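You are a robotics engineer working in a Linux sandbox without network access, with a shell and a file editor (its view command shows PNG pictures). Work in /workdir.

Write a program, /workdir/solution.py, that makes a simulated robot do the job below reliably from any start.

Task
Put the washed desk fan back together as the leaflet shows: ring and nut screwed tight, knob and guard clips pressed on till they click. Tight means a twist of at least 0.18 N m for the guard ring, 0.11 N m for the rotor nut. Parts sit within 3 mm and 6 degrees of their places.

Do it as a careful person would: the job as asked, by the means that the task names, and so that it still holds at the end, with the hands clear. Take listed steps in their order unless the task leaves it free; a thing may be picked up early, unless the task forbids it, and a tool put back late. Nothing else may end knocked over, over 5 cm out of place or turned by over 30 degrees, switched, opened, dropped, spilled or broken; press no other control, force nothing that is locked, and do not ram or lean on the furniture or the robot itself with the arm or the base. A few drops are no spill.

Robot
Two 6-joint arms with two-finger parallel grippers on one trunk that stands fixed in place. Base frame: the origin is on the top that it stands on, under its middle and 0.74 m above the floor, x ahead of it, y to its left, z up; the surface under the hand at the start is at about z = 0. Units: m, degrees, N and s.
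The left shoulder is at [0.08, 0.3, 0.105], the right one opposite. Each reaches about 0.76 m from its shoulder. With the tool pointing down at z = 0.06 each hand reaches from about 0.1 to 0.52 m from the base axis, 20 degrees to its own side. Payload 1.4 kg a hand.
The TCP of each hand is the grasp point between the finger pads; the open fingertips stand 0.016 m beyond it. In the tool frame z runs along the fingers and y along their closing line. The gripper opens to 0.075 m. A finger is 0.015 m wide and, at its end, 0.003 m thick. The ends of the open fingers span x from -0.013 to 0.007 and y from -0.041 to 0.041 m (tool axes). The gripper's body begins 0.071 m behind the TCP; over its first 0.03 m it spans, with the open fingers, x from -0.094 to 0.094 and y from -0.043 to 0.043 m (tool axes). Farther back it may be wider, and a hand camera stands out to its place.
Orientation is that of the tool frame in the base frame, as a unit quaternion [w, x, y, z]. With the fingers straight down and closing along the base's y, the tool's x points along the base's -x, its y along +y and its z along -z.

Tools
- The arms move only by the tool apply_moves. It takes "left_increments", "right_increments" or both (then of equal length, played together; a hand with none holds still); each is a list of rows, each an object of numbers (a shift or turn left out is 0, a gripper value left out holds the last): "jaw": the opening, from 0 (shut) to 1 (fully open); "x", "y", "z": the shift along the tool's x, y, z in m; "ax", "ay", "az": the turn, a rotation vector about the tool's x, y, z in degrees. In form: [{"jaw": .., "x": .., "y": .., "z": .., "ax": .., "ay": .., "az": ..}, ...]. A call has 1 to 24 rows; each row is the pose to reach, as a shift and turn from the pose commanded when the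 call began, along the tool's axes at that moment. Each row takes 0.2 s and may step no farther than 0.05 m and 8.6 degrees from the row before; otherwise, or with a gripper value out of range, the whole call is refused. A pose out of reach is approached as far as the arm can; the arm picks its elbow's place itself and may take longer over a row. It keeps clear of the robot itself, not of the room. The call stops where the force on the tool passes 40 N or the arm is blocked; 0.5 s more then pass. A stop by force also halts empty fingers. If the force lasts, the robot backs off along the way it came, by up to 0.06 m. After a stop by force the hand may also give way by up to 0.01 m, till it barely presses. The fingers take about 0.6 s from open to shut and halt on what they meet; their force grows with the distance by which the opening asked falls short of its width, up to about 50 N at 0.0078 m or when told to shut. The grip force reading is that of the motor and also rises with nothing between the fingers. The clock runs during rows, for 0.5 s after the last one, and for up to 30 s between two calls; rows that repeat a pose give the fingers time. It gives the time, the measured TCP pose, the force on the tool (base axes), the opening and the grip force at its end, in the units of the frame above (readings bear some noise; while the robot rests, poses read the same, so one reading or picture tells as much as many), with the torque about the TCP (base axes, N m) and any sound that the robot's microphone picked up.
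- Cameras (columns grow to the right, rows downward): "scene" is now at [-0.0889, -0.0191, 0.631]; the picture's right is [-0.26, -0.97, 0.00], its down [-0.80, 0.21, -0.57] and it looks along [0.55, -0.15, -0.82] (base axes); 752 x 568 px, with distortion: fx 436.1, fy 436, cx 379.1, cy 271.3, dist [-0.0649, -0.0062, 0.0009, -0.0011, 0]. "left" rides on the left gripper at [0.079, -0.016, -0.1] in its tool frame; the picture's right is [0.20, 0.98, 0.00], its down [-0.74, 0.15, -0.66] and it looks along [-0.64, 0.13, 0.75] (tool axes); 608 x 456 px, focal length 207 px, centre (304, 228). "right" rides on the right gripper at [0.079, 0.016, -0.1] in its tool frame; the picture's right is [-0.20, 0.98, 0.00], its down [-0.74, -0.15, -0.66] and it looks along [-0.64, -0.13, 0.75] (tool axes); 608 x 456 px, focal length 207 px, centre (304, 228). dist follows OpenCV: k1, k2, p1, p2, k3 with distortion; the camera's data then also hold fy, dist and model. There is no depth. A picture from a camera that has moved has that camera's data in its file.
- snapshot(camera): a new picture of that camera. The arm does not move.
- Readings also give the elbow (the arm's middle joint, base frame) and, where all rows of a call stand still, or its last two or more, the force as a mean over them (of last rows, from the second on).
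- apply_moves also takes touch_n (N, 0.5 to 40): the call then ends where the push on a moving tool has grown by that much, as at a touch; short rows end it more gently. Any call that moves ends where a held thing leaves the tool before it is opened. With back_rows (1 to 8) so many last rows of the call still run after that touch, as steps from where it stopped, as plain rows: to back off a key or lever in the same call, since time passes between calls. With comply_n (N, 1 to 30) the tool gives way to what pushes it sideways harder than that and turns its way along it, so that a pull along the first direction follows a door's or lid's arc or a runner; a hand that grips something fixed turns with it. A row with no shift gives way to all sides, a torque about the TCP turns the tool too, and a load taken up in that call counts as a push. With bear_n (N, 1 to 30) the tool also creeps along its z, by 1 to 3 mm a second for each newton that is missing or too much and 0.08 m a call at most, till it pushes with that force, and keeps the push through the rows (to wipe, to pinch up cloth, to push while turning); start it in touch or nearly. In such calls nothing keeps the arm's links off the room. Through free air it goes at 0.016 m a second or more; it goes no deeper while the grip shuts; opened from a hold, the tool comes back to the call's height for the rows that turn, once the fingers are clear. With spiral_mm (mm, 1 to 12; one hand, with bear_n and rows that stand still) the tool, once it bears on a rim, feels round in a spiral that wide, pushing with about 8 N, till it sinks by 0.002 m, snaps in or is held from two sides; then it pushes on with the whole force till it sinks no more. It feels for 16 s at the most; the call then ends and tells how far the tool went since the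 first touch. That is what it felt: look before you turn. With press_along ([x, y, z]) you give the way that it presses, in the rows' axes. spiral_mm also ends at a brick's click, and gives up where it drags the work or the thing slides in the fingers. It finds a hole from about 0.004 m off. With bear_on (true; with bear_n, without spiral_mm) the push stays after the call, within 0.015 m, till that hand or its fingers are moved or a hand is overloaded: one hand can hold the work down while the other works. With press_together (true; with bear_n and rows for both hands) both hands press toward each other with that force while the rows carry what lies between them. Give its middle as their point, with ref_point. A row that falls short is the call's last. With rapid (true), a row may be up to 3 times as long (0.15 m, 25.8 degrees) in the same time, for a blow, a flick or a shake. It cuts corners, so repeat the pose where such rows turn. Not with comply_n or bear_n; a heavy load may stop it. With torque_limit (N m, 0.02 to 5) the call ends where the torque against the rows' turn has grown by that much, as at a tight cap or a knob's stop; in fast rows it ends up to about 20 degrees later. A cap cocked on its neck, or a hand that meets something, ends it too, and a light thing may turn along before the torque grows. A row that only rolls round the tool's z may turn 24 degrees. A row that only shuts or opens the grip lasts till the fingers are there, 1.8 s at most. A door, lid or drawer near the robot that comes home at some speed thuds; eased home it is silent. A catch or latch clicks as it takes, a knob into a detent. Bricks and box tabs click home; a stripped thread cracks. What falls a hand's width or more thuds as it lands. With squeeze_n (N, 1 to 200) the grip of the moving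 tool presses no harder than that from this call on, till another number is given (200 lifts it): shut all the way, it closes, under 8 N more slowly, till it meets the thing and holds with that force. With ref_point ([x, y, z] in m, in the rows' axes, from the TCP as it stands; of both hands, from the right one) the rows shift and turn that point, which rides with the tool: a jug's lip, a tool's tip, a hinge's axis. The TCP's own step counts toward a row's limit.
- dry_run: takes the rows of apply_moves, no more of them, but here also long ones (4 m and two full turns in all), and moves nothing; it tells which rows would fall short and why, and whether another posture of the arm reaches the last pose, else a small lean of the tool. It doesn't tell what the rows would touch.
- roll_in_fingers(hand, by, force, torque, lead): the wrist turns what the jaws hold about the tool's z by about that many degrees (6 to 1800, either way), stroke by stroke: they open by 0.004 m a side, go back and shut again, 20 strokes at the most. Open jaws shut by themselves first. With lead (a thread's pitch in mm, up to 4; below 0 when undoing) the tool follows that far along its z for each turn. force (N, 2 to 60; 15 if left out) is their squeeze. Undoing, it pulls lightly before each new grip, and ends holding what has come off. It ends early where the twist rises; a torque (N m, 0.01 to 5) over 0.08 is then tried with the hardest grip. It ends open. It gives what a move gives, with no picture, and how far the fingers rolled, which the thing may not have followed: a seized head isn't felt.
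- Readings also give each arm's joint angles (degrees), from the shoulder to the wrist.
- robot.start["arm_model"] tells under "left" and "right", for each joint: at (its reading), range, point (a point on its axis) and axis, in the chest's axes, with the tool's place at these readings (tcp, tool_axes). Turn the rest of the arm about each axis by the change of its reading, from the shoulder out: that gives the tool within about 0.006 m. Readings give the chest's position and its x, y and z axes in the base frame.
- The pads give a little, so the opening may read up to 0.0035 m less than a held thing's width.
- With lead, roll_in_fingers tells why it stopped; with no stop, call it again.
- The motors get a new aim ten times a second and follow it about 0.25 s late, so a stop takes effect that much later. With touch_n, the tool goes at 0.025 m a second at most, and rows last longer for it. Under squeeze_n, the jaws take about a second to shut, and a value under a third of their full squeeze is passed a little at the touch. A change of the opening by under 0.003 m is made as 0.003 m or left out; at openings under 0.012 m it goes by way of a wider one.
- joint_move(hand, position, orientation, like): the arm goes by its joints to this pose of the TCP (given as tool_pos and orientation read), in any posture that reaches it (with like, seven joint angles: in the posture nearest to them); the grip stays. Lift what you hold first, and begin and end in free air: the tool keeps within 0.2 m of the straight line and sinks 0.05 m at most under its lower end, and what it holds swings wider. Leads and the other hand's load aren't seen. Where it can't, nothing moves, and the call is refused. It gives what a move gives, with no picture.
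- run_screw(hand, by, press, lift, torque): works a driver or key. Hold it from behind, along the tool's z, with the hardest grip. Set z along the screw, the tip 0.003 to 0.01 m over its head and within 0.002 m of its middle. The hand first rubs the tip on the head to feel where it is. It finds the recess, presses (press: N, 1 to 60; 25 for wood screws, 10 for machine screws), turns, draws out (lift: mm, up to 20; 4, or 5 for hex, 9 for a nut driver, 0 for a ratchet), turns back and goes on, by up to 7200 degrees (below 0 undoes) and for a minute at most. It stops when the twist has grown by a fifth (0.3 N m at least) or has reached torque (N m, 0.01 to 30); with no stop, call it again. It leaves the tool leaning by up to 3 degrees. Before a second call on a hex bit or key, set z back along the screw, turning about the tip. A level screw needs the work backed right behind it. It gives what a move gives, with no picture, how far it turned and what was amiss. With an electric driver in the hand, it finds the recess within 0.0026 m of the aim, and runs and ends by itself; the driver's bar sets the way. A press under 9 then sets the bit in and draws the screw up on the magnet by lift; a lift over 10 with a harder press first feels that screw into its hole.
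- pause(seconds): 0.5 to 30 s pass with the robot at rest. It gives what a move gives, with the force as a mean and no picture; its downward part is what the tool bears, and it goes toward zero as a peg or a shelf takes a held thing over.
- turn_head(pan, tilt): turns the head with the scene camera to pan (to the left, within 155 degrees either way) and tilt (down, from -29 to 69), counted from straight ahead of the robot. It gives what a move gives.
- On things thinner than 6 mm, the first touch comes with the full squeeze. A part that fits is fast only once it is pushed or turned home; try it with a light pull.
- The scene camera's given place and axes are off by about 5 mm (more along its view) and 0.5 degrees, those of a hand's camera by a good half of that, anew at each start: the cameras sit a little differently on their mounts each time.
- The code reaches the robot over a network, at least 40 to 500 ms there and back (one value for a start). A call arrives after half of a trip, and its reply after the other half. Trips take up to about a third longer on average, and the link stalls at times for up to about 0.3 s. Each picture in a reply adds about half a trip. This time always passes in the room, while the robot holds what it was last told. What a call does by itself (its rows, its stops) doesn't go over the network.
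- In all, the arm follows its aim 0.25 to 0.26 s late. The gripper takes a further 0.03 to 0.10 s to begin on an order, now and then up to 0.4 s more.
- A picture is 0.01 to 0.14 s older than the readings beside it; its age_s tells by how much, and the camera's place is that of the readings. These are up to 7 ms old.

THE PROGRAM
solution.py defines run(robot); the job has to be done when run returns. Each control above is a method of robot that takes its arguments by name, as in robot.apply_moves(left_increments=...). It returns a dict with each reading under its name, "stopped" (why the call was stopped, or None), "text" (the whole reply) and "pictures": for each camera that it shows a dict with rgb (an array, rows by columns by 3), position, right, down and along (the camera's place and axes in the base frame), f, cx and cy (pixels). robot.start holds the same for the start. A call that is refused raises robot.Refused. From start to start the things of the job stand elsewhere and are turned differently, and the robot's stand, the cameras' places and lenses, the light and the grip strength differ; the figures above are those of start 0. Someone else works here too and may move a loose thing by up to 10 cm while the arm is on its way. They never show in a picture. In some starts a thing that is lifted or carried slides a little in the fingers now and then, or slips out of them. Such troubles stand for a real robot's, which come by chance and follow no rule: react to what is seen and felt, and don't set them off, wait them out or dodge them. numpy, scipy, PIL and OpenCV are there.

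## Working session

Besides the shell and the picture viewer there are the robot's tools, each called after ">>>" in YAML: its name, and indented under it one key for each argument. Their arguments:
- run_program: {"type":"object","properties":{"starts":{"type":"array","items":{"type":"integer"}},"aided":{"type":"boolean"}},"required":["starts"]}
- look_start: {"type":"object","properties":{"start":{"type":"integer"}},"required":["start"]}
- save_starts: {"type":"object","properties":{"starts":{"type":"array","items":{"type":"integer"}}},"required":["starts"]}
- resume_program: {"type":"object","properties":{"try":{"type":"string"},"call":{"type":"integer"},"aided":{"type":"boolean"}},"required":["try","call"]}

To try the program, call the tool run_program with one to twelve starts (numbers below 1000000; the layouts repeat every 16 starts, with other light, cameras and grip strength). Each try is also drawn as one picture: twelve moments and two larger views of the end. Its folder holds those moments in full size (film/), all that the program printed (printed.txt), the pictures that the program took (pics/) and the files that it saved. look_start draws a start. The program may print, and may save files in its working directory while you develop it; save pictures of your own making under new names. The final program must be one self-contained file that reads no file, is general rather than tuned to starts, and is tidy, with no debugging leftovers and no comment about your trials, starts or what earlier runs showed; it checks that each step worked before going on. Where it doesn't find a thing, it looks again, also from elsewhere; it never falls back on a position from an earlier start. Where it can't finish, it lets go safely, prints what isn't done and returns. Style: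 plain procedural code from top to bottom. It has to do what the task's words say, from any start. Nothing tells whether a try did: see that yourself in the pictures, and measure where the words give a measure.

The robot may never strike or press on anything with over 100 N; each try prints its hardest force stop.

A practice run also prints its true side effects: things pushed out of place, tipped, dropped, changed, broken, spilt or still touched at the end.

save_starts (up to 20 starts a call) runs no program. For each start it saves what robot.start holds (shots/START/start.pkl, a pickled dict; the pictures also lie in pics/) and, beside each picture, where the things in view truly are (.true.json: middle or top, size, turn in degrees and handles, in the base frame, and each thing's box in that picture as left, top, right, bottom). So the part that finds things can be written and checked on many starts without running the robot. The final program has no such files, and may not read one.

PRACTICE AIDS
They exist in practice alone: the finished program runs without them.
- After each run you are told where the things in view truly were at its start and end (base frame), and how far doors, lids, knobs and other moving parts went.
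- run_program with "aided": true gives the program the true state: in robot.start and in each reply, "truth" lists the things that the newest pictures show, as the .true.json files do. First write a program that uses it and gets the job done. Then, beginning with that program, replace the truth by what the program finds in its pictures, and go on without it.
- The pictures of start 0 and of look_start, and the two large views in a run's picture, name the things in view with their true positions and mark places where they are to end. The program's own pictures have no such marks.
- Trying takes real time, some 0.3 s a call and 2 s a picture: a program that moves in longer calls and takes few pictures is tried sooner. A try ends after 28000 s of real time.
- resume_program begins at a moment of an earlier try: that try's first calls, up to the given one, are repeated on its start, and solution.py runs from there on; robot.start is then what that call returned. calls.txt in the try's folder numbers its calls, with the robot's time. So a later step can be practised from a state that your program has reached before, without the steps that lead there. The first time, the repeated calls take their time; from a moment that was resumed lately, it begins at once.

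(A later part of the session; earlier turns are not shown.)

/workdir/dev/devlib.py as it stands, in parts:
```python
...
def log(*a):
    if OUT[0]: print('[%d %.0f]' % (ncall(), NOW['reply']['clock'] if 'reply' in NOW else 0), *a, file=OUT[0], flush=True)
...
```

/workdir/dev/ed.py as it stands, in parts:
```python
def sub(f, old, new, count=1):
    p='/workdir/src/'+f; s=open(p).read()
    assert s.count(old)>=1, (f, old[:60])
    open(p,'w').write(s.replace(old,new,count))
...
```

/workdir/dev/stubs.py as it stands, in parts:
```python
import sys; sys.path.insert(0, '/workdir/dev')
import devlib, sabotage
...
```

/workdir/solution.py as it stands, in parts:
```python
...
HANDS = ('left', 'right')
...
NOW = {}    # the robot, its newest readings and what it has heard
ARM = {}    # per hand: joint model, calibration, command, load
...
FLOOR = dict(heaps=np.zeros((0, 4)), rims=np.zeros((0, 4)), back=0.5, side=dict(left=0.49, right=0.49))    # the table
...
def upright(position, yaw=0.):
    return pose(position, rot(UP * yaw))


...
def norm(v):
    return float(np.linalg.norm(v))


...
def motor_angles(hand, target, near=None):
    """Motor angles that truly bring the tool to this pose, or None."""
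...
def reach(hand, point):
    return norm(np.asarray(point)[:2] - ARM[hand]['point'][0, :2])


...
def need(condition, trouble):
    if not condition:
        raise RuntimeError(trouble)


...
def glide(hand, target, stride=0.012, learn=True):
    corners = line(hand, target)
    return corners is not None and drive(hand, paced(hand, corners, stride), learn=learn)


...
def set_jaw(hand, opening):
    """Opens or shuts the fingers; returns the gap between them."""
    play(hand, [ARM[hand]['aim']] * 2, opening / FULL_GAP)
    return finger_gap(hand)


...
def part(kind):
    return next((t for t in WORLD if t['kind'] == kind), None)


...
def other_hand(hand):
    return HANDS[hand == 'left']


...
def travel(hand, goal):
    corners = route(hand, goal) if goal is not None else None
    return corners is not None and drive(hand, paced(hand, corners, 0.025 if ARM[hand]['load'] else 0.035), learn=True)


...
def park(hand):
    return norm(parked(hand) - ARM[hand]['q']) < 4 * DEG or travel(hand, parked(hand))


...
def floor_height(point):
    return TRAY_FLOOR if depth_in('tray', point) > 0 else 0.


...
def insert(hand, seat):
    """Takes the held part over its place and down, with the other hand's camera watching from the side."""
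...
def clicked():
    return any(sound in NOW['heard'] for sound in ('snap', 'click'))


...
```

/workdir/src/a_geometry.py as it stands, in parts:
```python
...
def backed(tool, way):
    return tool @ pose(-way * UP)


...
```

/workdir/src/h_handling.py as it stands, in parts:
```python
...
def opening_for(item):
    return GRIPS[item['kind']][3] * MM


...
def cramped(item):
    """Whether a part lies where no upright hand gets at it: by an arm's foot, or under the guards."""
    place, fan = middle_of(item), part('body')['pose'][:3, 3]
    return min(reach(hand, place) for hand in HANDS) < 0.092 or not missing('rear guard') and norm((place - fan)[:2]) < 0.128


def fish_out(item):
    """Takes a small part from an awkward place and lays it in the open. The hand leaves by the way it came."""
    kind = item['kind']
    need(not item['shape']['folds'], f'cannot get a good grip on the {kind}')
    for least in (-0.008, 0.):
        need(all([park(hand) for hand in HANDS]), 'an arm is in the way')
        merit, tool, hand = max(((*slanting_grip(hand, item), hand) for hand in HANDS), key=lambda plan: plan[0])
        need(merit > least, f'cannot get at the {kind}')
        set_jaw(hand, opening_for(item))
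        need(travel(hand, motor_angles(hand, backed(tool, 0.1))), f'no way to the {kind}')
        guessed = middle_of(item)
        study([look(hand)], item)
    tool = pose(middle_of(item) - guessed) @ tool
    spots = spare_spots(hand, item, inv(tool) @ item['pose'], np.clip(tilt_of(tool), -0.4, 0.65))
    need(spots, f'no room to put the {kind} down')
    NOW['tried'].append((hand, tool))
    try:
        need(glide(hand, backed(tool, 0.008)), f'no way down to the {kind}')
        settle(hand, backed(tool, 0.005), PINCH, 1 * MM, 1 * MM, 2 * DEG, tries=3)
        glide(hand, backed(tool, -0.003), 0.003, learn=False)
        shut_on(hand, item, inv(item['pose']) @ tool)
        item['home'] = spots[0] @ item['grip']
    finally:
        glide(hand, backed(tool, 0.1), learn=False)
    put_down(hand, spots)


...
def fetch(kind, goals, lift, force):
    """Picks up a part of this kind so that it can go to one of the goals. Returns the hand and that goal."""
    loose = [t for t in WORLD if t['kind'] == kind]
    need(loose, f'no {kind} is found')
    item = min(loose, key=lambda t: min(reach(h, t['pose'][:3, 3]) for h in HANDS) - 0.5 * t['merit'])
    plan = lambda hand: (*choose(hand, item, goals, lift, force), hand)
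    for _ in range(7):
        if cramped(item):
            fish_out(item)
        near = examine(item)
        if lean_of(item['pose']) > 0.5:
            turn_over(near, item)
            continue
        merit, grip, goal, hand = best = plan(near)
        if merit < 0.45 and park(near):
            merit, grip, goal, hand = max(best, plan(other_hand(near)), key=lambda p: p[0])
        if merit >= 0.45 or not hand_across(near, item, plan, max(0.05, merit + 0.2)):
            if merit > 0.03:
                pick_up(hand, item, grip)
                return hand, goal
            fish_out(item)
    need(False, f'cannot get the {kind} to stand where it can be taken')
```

View /workdir/v/a.png

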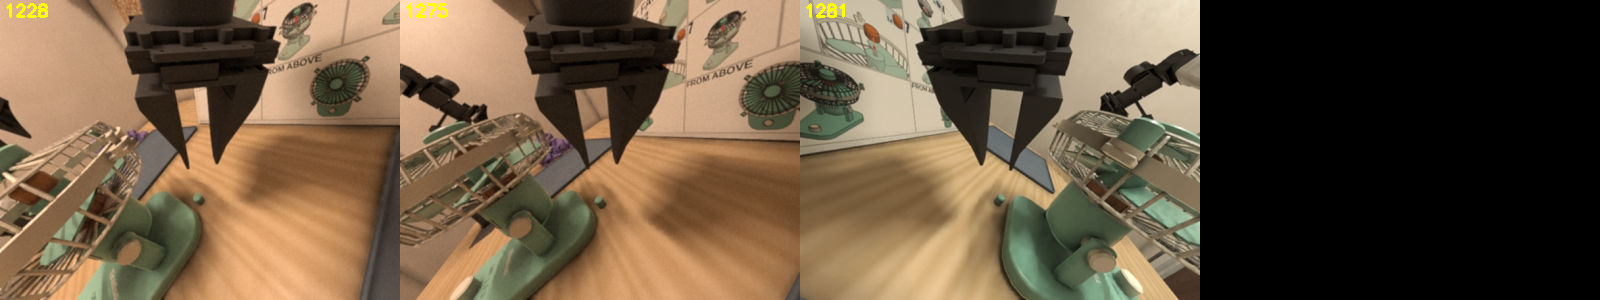

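```bash
cd /workdir && grep "fish_out\|slant\|study\|shut\|  gap\|TROUBLE\|>>\|examine\|put_down\|found" runs/063_start265/log.txt | cut -c1-165 | sed -n '7,40p'
```

```text
[1222 2376] fish_out (356.0 -33.0 0.0 | -0.0 0.0 0.0) T(363 -31 0 | tilt 0 yaw 25)
[1225 2386] slant left -2.4 roll -26 tilt 34 aside -23
[1225 2386] slant right -2.3 roll 29 tilt 17 aside 9
[1228 2394] study (357.3 -30.1 1.4 | 0.5 1.1 -11.3) f0.80 T(363 -31 0 | tilt 0 yaw 25) d94
[1229 2400] slant left -2.8 roll 10 tilt -31 aside 127
[1229 2400] slant right -2.2 roll 26 tilt 34 aside 19
[1229 2400] TROUBLE cannot get at the clip
[1249 2431] found body 0.68 (267 -6) back 0.55 {'left': np.float64(0.6), 'right': np.float64(0.66)}
[1271 2469] found body 0.68 (267 -6) clip 0.71 (359 -30) back 0.55 {'left': np.float64(0.6), 'right': np.float64(0.66)}
[1271 2469] fish_out (359.0 -30.0 0.0 | -0.0 0.0 0.0) T(337 72 157 | tilt 0 yaw 58)
[1271 2469] slant left -1.4 roll 10 tilt -31 aside 127
[1271 2469] slant right 0.8 roll 26 tilt 34 aside 20
[1275 2479] study (357.0 -26.1 -1.0 | 2.0 2.0 -7.2) f0.84 T(363 -31 0 | tilt 0 yaw 25) d108
[1277 2487] slant left 0.4 roll -26 tilt 34 aside -24
[1277 2487] slant right -0.8 roll 26 tilt 34 aside 19
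[1281 2496] study (356.4 -31.3 1.8 | -1.2 1.5 13.3) f0.82 T(363 -31 0 | tilt 0 yaw 25) d118
[1285 2505]   shut miss [-0.86 -2.82  0.37] force [1.6, 1.6, 1.8]
[1286 2506]   gap 12.0
[1287 2509] put_down left 6 (392.6 285.6 6.2 | 2.1 1.7 137.9)
[1302 2539] examine left clip (395.5 287.4 5.7 | 1.6 -1.8 -11.0) f0.75 T(400 288 5 | tilt 0 yaw 142) d128
[1333 2618]   >> apply_moves None heard: snap
```

```bash
cd /workdir && python3 - <<'EOF'
import sys; sys.path.insert(0,'/workdir/dev')
from ed import *
sub('h_handling.py', "for least in (-0.008, 0.):", "for least in (-0.009, -0.004):    # the balls are a little oversize")
sub('h_handling.py', "key=lambda t: min(reach(h, t['pose'][:3, 3]) for h in HANDS) - 0.5 * t['merit'])", "key=lambda t: min(reach(h, t['pose'][:3, 3]) for h in HANDS) - 0.5 * t['merit'] + 0.3 * cramped(t))")
EOF
cat > dev/sabotage.py <<'EOF'
# presses are given up and parts are left in cramped places on purpose, so that the recoveries are exercised
import devlib as D, numpy as np, math
DONE = set()
def install(presses=True, deposits=('clip', 'nut', 'knob')):
    real_press, real_fetch = D.press_home, D.fetch
    def press_home(hand, again):
        key = 'press', len(D.FITTED)
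        if presses and key not in DONE and not D.clicked() and len(D.FITTED) % 2 == 0:
            DONE.add(key); D.need(False, 'given up on purpose')
        return real_press(hand, again)
    def fetch(kind, goals, lift, force):
        hand, goal = real_fetch(kind, goals, lift, force)
        key = 'fetch', len(D.FITTED)
        if kind not in deposits or key in DONE: return hand, goal
        DONE.add(key); item = D.ARM[hand]['load']; fan = D.part('body')['pose'][:3, 3]; home = item['pose']
        rng = np.random.default_rng(int(D.NOW['reply']['clock'] * 10)); D.park(D.other_hand(hand)); D.FLOOR['rims'] = np.zeros((0, 4))
        for k in range(14):
            a = rng.uniform(-math.pi, math.pi)
            if kind == 'knob' or kind == 'clip' and rng.random() < 0.3:
                a *= 0.3; p = np.array([0.08, rng.choice([-0.3, 0.3])]) + rng.uniform(0.072, 0.088) * np.array([math.cos(a), math.sin(a)])
            else: p = fan[:2] + rng.uniform(0.096, 0.12) * np.array([math.cos(a), math.sin(a)])
            item['pose'] = D.upright((*p, D.floor_height(p)))
            merit, tool = D._slanting(hand, item)
            if merit > 0.001 and D.travel(hand, D.motor_angles(hand, D.backed(tool, 0.1))):
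                D.log('DEPOSIT', kind, hand, p * 1e3, 'r %.0f' % (D.norm(p - fan[:2]) * 1e3))
                D.glide(hand, D.backed(tool, 0.003)); D.set_jaw(hand, D.opening_for(item)); D.ARM[hand]['load'] = None
                D.glide(hand, D.backed(tool, 0.1)); D.need(False, 'left in a cramped place on purpose')
        item['pose'] = home
        return hand, goal
    D._slanting = D.slanting_grip; D.press_home, D.fetch = press_home, fetch
EOF
cp dev/stubs.py solution.py; cat solution.py
```

```text
import sys; sys.path.insert(0, '/workdir/dev')
import devlib, sabotage
sabotage.install()
def run(robot): devlib.dev(robot)
```

>>> run_program:
  starts: [301,290,296]
  aided: true

```text
start 301: the program ran to its end; ended at 1585 s after 831 calls; force stops 0; side effects: none; picture: runs/064_start301/film.png
truly, at the start (base frame, m): desk fan body middle [0.419, 0.2, 0.084], turned -88.0 degrees; rear guard middle [0.443, 0.537, 0.036], turned -90.0 degrees; fan rotor middle [0.304, -0.079, 0.02], turned -55.0 degrees; front guard middle [0.447, -0.232, 0.029], turned -90.0 degrees; speed knob middle [0.385, 0.343, 0.013], turned 114.0 degrees; guard ring middle [0.475, 0.365, 0.011], turned -90.0 degrees; rotor nut middle [0.339, 0.391, 0.015], turned 90.0 degrees; guard clip middle [0.261, 0.461, 0.013], turned -66.0 degrees; guard clip middle [0.22, 0.298, 0.008], turned -55.0 degrees; guard clip middle [0.212, -0.313, 0.008], turned 132.0 degrees; guard clip middle [0.335, -0.222, 0.013], turned -56.0 degrees; right fan tray middle [0.385, -0.165, 0.006], turned -90.0 degrees; left fan tray middle [0.385, 0.475, 0.006], turned -90.0 degrees; desk fan leaflet middle [0.647, 0.155, 0.133], turned -90.0 degrees
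truly, at the end (base frame, m): desk fan body middle [0.236, 0.137, 0.084], turned -94.0 degrees; rear guard middle [0.27, 0.134, 0.136], turned 176.0 degrees; fan rotor middle [0.27, 0.134, 0.141], turned -5.0 degrees; front guard middle [0.447, -0.232, 0.029], turned -90.0 degrees; speed knob middle [0.158, 0.143, 0.03], turned 141.0 degrees; guard ring middle [0.27, 0.134, 0.115], turned 125.0 degrees; rotor nut middle [0.353, 0.124, 0.01], turned 118.0 degrees; guard clip middle [0.261, 0.461, 0.013], turned -66.0 degrees; guard clip middle [0.22, 0.298, 0.008], turned -55.0 degrees; guard clip middle [0.212, -0.313, 0.008], turned 132.0 degrees; guard clip middle [0.335, -0.222, 0.013], turned -57.0 degrees; left fan tray middle [0.385, 0.475, 0.006], turned -90.0 degrees; right fan tray middle [0.385, -0.165, 0.006], turned -90.0 degrees
Setback: left in a cramped place on purpose.
Setback: given up on purpose.
Setback: left in a cramped place on purpose.
Setback: missed the nut.
Setback: missed the nut.
Setback: cannot get at the nut.
Setback: cannot get at the nut.
Setback: missed the nut.
Setback: cannot get at the nut.
Setback: cannot get at the nut.
Setback: cannot get at the nut.
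Not done: mount nut, screw nut, mount front guard, mount clip, mount clip, mount clip, mount clip

start 290: the program ran to its end; ended at 1011 s after 527 calls; force stops 0; side effects: none; picture: runs/064_start290/film.png
truly, at the start (base frame, m): desk fan body middle [0.399, -0.131, 0.084], turned 100.0 degrees; rear guard middle [0.457, 0.259, 0.036], turned -164.0 degrees; fan rotor middle [0.304, -0.379, 0.02], turned -55.0 degrees; front guard middle [0.447, -0.532, 0.029], turned -90.0 degrees; speed knob middle [0.492, 0.132, 0.013], turned 99.0 degrees; guard ring middle [0.462, 0.061, 0.011], turned -84.0 degrees; rotor nut middle [0.279, 0.17, 0.015], turned 98.0 degrees; guard clip middle [0.223, 0.213, 0.013], turned -129.0 degrees; guard clip middle [0.33, 0.235, 0.013], turned -33.0 degrees; guard clip middle [0.259, -0.545, 0.013], turned -134.0 degrees; guard clip middle [0.26, -0.6, 0.013], turned 126.0 degrees; left fan tray middle [0.36, 0.16, 0.006], turned -84.0 degrees; right fan tray middle [0.385, -0.465, 0.006], turned -90.0 degrees; daisy t-shirt middle [0.332, 0.487, 0.044], its own corners (two of the hem, then the upper outer ends) [[0.34, 0.393, 0.003], [0.314, 0.497, 0.002], [0.461, 0.406, 0.012], [0.273, 0.418, 0.001]], the middle of its top edge [0.364, 0.597, 0.005], 12% lying open; desk fan leaflet middle [0.647, -0.145, 0.133], turned -90.0 degrees
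truly, at the end (base frame, m): desk fan body middle [0.281, -0.094, 0.084], turned 100.0 degrees; rear guard middle [0.457, 0.259, 0.036], turned -164.0 degrees; fan rotor middle [0.304, -0.379, 0.02], turned -55.0 degrees; front guard middle [0.447, -0.532, 0.029], turned -90.0 degrees; speed knob middle [0.356, -0.085, 0.034], turned 71.0 degrees; guard ring middle [0.462, 0.061, 0.011], turned -84.0 degrees; rotor nut middle [0.279, 0.17, 0.015], turned 98.0 degrees; guard clip middle [0.223, 0.213, 0.013], turned -129.0 degrees; guard clip middle [0.33, 0.235, 0.013], turned -33.0 degrees; guard clip middle [0.259, -0.545, 0.013], turned -134.0 degrees; guard clip middle [0.26, -0.6, 0.013], turned 126.0 degrees; daisy t-shirt middle [0.332, 0.487, 0.044], its own corners (two of the hem, then the upper outer ends) [[0.34, 0.393, 0.003], [0.314, 0.497, 0.002], [0.461, 0.406, 0.012], [0.273, 0.418, 0.001]], the middle of its top edge [0.364, 0.597, 0.005], 12% lying open; right fan tray middle [0.385, -0.465, 0.006], turned -90.0 degrees; left fan tray middle [0.36, 0.16, 0.006], turned -84.0 degrees
Setback: left in a cramped place on purpose.
Setback: given up on purpose.
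Setback: the knob is not where it was seen.
Setback: the knob is not where it was seen.
Setback: the knob is not where it was seen.
Setback: the knob is not where it was seen.
Setback: the knob is not where it was seen.
Setback: the knob is not where it was seen.
Setback: the knob is not where it was seen.
Not done: mount knob, mount rear guard, mount ring, screw ring, mount rotor, mount nut, screw nut, mount front guard, mount clip, mount clip, mount clip, mount clip

start 296: the program ran to its end; ended at 3234 s after 1576 calls; force stops 0; side effects: none; picture: runs/064_start296/film.png
truly, at the start (base frame, m): desk fan body middle [0.364, -0.055, 0.084], turned -95.0 degrees; rear guard middle [0.429, 0.293, 0.036], turned 109.0 degrees; fan rotor middle [0.254, -0.329, 0.02], turned -55.0 degrees; front guard middle [0.397, -0.482, 0.029], turned -90.0 degrees; speed knob middle [0.227, 0.215, 0.013], turned -168.0 degrees; guard ring middle [0.392, 0.124, 0.011], turned 171.0 degrees; rotor nut middle [0.272, 0.222, 0.015], turned 80.0 degrees; guard clip middle [0.329, 0.154, 0.013], turned 82.0 degrees; guard clip middle [0.198, 0.108, 0.013], turned -157.0 degrees; guard clip middle [0.271, -0.564, 0.013], turned 148.0 degrees; guard clip middle [0.225, -0.594, 0.008], turned 138.0 degrees; left fan tray middle [0.335, 0.225, 0.006], turned -90.0 degrees; right fan tray middle [0.335, -0.415, 0.006], turned -90.0 degrees; daisy t-shirt middle [0.282, 0.537, 0.044], its own corners (two of the hem, then the upper outer ends) [[0.29, 0.443, 0.003], [0.264, 0.547, 0.002], [0.411, 0.456, 0.012], [0.223, 0.468, 0.001]], the middle of its top edge [0.314, 0.647, 0.005], 12% lying open; desk fan leaflet middle [0.597, -0.095, 0.133], turned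 -90.0 degrees
truly, at the end (base frame, m): desk fan body middle [0.251, -0.027, 0.084], turned -93.0 degrees; rear guard middle [0.285, -0.029, 0.136], turned 87.0 degrees; fan rotor middle [0.285, -0.029, 0.141], turned -6.0 degrees; front guard middle [0.286, -0.029, 0.177], turned -3.0 degrees; speed knob middle [0.173, -0.024, 0.03], turned 124.0 degrees; guard ring middle [0.285, -0.029, 0.115], turned 135.0 degrees; rotor nut middle [0.285, -0.029, 0.166], turned 94.0 degrees; guard clip middle [0.218, 0.046, 0.165], turned 138.0 degrees; guard clip middle [0.361, 0.038, 0.165], turned -92.0 degrees; guard clip middle [0.21, -0.096, 0.165], turned -118.0 degrees; daisy t-shirt middle [0.282, 0.537, 0.044], its own corners (two of the hem, then the upper outer ends) [[0.29, 0.443, 0.003], [0.264, 0.547, 0.002], [0.411, 0.456, 0.012], [0.223, 0.468, 0.001]], the middle of its top edge [0.314, 0.647, 0.005], 12% lying open; right fan tray middle [0.335, -0.415, 0.006], turned -90.0 degrees; left fan tray middle [0.335, 0.225, 0.006], turned -90.0 degrees
Setback: left in a cramped place on purpose.
Setback: given up on purpose.
Setback: left in a cramped place on purpose.
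Setback: left in a cramped place on purpose.
Setback: given up on purpose.
Setback: left in a cramped place on purpose.
Setback: left in a cramped place on purpose.
Setback: given up on purpose.
Setback: left in a cramped place on purpose.
Setback: missed the clip.
Setback: cannot get at the clip.
Setback: cannot get at the clip.
Setback: cannot get at the clip.
Setback: cannot get at the clip.
Setback: cannot get at the clip.
Setback: cannot get at the clip.
Setback: cannot get at the clip.
Not done: mount clip
```

```bash
cd /workdir && cp solution_059.py solution.py; for s in 301 296; do echo "--- $s"; grep "DEPOSIT\|slant\|study\|  shut\|  gap\|TROUBLE\|stray\|>>" runs/064_start$s/log.txt | awk '/DEPOSIT/{d=1} /TROUBLE left in/{print; next} d{print}' | grep -v "slant .* -10.0\|TROUBLE left" | awk '{ if ($3=="slant") {last=$0} else { if ($3=="study" && last) print last; print; last="" } }' | cut -c1-130 | head -48; done
```

```text
--- 301
[101 206] DEPOSIT knob left [ 132.86 -243.97] r 404
[158 322] TROUBLE given up on purpose
[208 426] stray True knob (112.5 -0.1 22.5 | -1.0 -0.3 -52.1) f0.87 l0.35 d61
[223 454]   >> apply_moves None heard: snap
[489 918] DEPOSIT nut left [353.18 189.75] r 102
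[512 960] slant left 3.2 roll -30 tilt -0 aside 9
[515 969] study (349.3 186.6 -4.1 | 3.1 -0.4 11.0) f0.97 T(352 192 0 | tilt 0 yaw 59) d226
[516 974] slant left -1.9 roll -30 tilt -0 aside -0
[519 982] study (348.2 187.2 -2.2 | 0.1 -2.8 2.8) f0.93 T(352 192 0 | tilt 0 yaw 59) d236
[522 989]   shut miss [1.7  0.64 2.87] force [3.2, 1.7, 5.3]
[523 991] TROUBLE missed the nut
[544 1028] slant right -6.5 roll 16 tilt 44 aside 24
[547 1037] study (366.1 164.6 -3.9 | 0.6 0.8 20.4) f0.91 T(370 170 0 | tilt 0 yaw 148) d250
[548 1043] slant right -8.1 roll 16 tilt 44 aside 24
[551 1050] study (366.0 166.0 -2.3 | 1.1 0.3 8.8) f0.89 T(370 170 0 | tilt 0 yaw 148) d260
[555 1059]   shut miss [1.53 1.5  2.82] force [6.8, 1.7, 3.8]
[556 1060] TROUBLE missed the nut
[596 1132] slant left -4.7 roll 19 tilt -32 aside 126
[599 1141] study (352.0 144.9 -2.3 | -0.6 1.2 6.9) f0.95 T(358 148 0 | tilt 0 yaw 115) d274
[600 1146] TROUBLE cannot get at the nut
[638 1210] slant left -4.7 roll 19 tilt -32 aside 126
[641 1220] study (351.8 144.7 -2.2 | -1.2 1.7 5.6) f0.95 T(358 148 0 | tilt 0 yaw 115) d288
[642 1225] TROUBLE cannot get at the nut
[680 1289] slant left -4.7 roll 19 tilt -32 aside 126
[683 1299] study (354.3 146.0 2.2 | 0.6 -1.3 3.2) f0.88 T(358 148 0 | tilt 0 yaw 115) d302
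[684 1304] slant left -2.9 roll 19 tilt -32 aside 126
[687 1310] study (352.5 145.3 -2.3 | 2.0 -1.3 11.0) f0.87 T(358 148 0 | tilt 0 yaw 115) d312
[692 1321]   shut miss [ 2.98 -0.13  9.08] force [3.4, 6.7, 8.9]
[693 1322] TROUBLE missed the nut
[733 1394] slant left -3.5 roll 19 tilt -32 aside 129
[737 1405] study (347.9 121.7 -1.2 | -1.6 0.0 18.8) f1.00 T(353 124 0 | tilt 0 yaw 118) d326
[739 1413] TROUBLE cannot get at the nut
[777 1477] slant left -3.5 roll 19 tilt -32 aside 129
[781 1489] study (347.7 121.4 -1.5 | -2.3 2.6 5.4) f0.97 T(353 124 0 | tilt 0 yaw 118) d340
[783 1496] TROUBLE cannot get at the nut
[821 1561] slant left -3.5 roll 19 tilt -32 aside 129
[825 1572] study (348.4 121.8 -0.3 | -1.7 1.2 13.0) f0.97 T(353 124 0 | tilt 0 yaw 118) d354
[827 1580] TROUBLE cannot get at the nut
--- 296
[99 215] DEPOSIT knob left [ 138.87 -255.86] r 266
[123 259] slant left 6.0 roll -22 tilt -0 aside 62
[127 272] study (139.7 -254.6 0.0 | -1.6 -1.6 -3.3) f0.68 T(145 -251 0 | tilt 0 yaw 162) d31
[129 280] slant left 6.4 roll -22 tilt -0 aside 72
[133 290] study (138.6 -252.8 3.9 | -0.5 -1.1 -3.5) f0.67 T(145 -251 0 | tilt 0 yaw 162) d41
[138 300]   shut miss [ 1.1  -0.65 -1.93] force [-0.5, 1.9, 1.0]
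[139 301]   gap 24.3
[185 386] TROUBLE given up on purpose
[236 496] stray True knob (111.9 0.1 22.8 | 0.7 0.7 88.3) f0.82 l0.35 d84
[253 528]   >> apply_moves None heard: snap
[490 977] DEPOSIT nut left [296.56  83.11] r 115
[513 1018] slant right 3.6 roll 10 tilt -31 aside 121
[516 1027] study (293.5 80.0 4.0 | 0.8 -2.6 2.2) f0.91 T(294 85 5 | tilt 0 yaw 122) d293
[517 1031] slant right 1.3 roll 10 tilt -31 aside 121
[520 1038] study (293.9 80.4 3.8 | 1.4 -2.6 -3.0) f0.76 T(294 85 5 | tilt 0 yaw 122) d303
[523 1046]   shut miss [ 0.61 -0.51  1.13] force [1.7, 1.1, 5.6]
[524 1047]   gap 27.3
[676 1421]   >> apply_moves stopped in row 21 (right hand): the torque grew by the amount asked; the commanded pose is now the mea
[751 1566] DEPOSIT clip left [342.76  52.27] r 105
[809 1672] TROUBLE given up on purpose
[857 1766] stray True clip (71.4 -71.9 158.5 | 0.2 -0.1 -124.3) f0.88 l0.35 d436
[871 1792]   >> apply_moves None heard: snap
[891 1839] DEPOSIT clip right [ 156.21 -314.84] r 309
[918 1896] slant left -2.1 roll -26 tilt 34 aside 41
[922 1917] study (155.5 -308.7 0.6 | 1.7 -1.6 -7.7) f0.73 T(161 -303 0 | tilt 0 yaw 177) d477
[924 1928] slant right -4.0 roll -21 tilt -16 aside -27
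[928 1944] study (156.1 -311.4 -1.1 | -0.7 -0.4 -1.9) f0.71 T(161 -303 0 | tilt 0 yaw 177) d487
[933 1954]   shut miss [-1.27  0.25  3.08] force [-3.3, 8.5, 2.2]
[934 1955]   gap 13.0
[992 2070]   >> apply_moves None heard: snap
[1016 2124] DEPOSIT clip right [ 370.45 -103.09] r 116
[1038 2164] slant right 8.3 roll -12 tilt -15 aside -111
[1041 2174] study (380.2 -112.8 9.3 | -63.7 -26.3 114.7) f0.76 T(384 -102 -1 | tilt 87 yaw 116) d571
[1042 2179] slant right 8.0 roll -12 tilt -15 aside -121
[1045 2187] study (374.2 -99.5 9.5 | 66.4 22.9 -70.1) f0.94 T(384 -102 -1 | tilt 87 yaw 116) d581
[1050 2198]   shut miss [ 1.22 -0.19 -0.5 ] force [2.8, -0.3, 3.0]
[1051 2199]   gap 13.2
[1123 2328] TROUBLE given up on purpose
[1172 2426] stray True clip (-72.1 -71.9 158.1 | -1.2 0.1 -120.8) f0.75 l0.35 d652
[1188 2456]   >> apply_moves None heard: snap
[1194 2470] slant right -4.9 roll 10 tilt -31 aside 126
[1198 2480] study (328.8 76.7 14.6 | -11.7 78.0 13.6) f0.69 T(338 79 4 | tilt 87 yaw 105) d667
[1200 2488] slant right -1.8 roll 10 tilt -31 aside 125
[1203 2495] study (334.0 83.2 12.2 | 70.8 19.2 -71.7) f0.82 T(338 79 4 | tilt 87 yaw 105) d677
[1208 2505]   shut miss [-1.3  -0.24 -0.84] force [2.8, 1.6, 3.7]
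[1209 2506]   gap 13.2
[1262 2651] DEPOSIT clip left [ 162.59 -297.37] r 291
[1286 2698] slant left 5.7 roll -16 tilt 44 aside 12
```

```bash
cd /workdir && grep -v "line_up\|choose\|slant" runs/064_start290/log.txt | sed -n '/DEPOSIT/,$p' | cut -c1-200 | head -32
```

```text
[97 201] DEPOSIT knob left [135.29 233.64] r 351
[100 209] TROUBLE left in a cramped place on purpose
[119 239] fan (245.1 -99.8 1.1 | -0.1 0.1 10.3) f0.84 l0.87 d21
[119 239] found body 0.78 (245 -100) front guard 0.62 (449 -531) rear guard 0.73 (455 261) rotor 0.84 (305 -372) ring 0.85 (461 63) nut 0.90 (278 171) knob 0.77 (134 228) clip 0.90 (329 237) clip 0.87
[123 252] no travel left None
[123 252] examine left knob (133.8 232.2 4.0 | -0.8 0.7 -7.9) f0.75 T(140 233 0 | tilt 0 yaw 130) d31
[131 274] take right knob f0.79 gap 24.5 grip err [0.67 0.   0.22] d33
[133 276]   load knob f0.78 dgrip [ 1.3  0.6  1.1  0.  -0.6 -0. ] d34
[135 287] watch left True dist 196
[137 287]   load knob f0.68 dgrip [-3.2 -0.1  4.6 -0.6 -1.   0.3] rel (115.2 3.7 45.9 | 1.3 -0.3 -69.0) w0.52 fan f0.64 l0.61 ERR 1.2 -0.7 -0.1 tilt 1 d44
[143 295]   load knob f0.73 dgrip [ 1.6  1.2 -0.6  0.4  4.4  0.2] rel (111.8 -2.5 36.6 | -5.0 0.6 -69.6) w0.76 fan f0.71 l0.70 ERR -0.2 -1.3 -0.4 tilt 2 d54
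[148 300]   load knob f0.76 dgrip [-0.8 -0.2  0.4 -0.1 -1.8  0.1] rel (112.3 1.2 36.6 | 1.8 -1.1 -69.2) w0.84 fan f0.81 l0.74 ERR -0.3 -0.5 -0.4 tilt 4 d59
[153 305]   load knob f0.73 dgrip [ 0.2 -0.1 -0.4 -0.1 -0.5  0.1] rel (112.8 -0.5 36.5 | 1.7 -1.6 -68.9) w0.82 fan f0.84 l0.75 ERR -0.7 -1.0 -0.6 tilt 4 d64
[154 308]   dip 8.7 True [-2.1, -0.3, 0.9]
[156 308]   load knob f0.58 dgrip [ 0.6 -0.5 -1.3  0.2 -0.7 -0.1] rel (111.3 -3.0 31.0 | 1.8 -1.1 -69.2) w0.30 fan f0.83 l0.85 ERR -1.0 -2.7 1.0 tilt 3 d74
[159 312]   load knob f0.81 dgrip [-0.6 -0.4  1.   0.1  0.3 -0.1] rel (112.9 -0.4 35.9 | 2.0 -1.9 -68.8) w0.78 fan f0.84 l0.83 ERR 0.4 -1.1 -0.1 tilt 4 d79
[165 317]   load knob f0.69 dgrip [ 0.4 -0.1 -0.9  0.1 -0.5 -0. ] rel (112.5 -2.3 37.0 | 2.3 -2.0 -69.4) w0.39 fan f0.81 l0.74 ERR 0.2 -2.1 1.0 tilt 4 d89
[171 324]   load knob f0.88 dgrip [-0.7 -0.1  1.3  0.   0.4 -0. ] rel (112.6 0.0 36.4 | 1.9 -2.0 -69.1) w0.86 fan f0.82 l0.72 ERR 0.1 -0.7 0.4 tilt 4 d94
[177 330]   load knob f0.83 dgrip [-0.3 -0.   0.4  0.1 -0.1 -0.1] rel (112.2 -2.2 37.1 | 1.5 -1.8 -70.7) w0.79 fan f0.78 l0.72 ERR 1.0 -1.1 0.1 tilt 3 d99
[178 333]   dip 9.0 True [-1.3, -1.2, 1.2]
[180 333]   load knob f0.59 dgrip [-0.8 -0.6  2.8 -0.8  4.1 -1.1] rel (112.6 -0.2 30.4 | -2.6 0.3 -69.4) w0.43 fan f0.84 l0.71 ERR 2.7 1.4 -1.7 tilt 2 d109
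[181 336]   press 3 8 True [1.3, 1.5, 6.3] z 53.1
[182 338]   press 8 13 True [1.8, 1.6, 9.9] z 46.5
[183 339]   press 13 4 True [-0.3, -0.4, 3.4] z 47.9
[185 339]   load knob f0.32 dgrip [ 6.5 -0.   4.9 -0.5  0.7  0.5] rel (109.2 -8.6 16.4 | -4.7 2.0 -70.1) w0.30 fan f0.82 l0.94 ERR 0.2 -2.8 -10.7 tilt 42 d119
[186 343] TROUBLE given up on purpose
[209 386] fan (244.8 -99.9 1.5 | -0.2 0.1 10.4) f0.85 l0.71 d123
[209 386] found body 0.78 (245 -100) front guard 0.62 (449 -531) rear guard 0.70 (455 261) rotor 0.84 (305 -372) ring 0.82 (461 63) nut 0.89 (275 171) clip 0.89 (326 237) clip 0.87 (221 213) clip 0.85
[229 422] found body 0.78 (245 -100) front guard 0.64 (449 -534) rear guard 0.76 (455 261) rotor 0.83 (305 -372) ring 0.88 (461 63) nut 0.94 (278 171) knob 0.46 (545 -45) clip 0.91 (329 237) clip 0.91
[235 439] fan (245.8 -99.0 0.1 | -0.1 0.3 10.4) f0.83 l0.78 d127
[235 439] stray False knob (112.0 -1.2 21.4 | 0.7 -2.3 -63.4) f0.38 l0.35 d130
[241 453] TROUBLE the knob is not where it was seen
```

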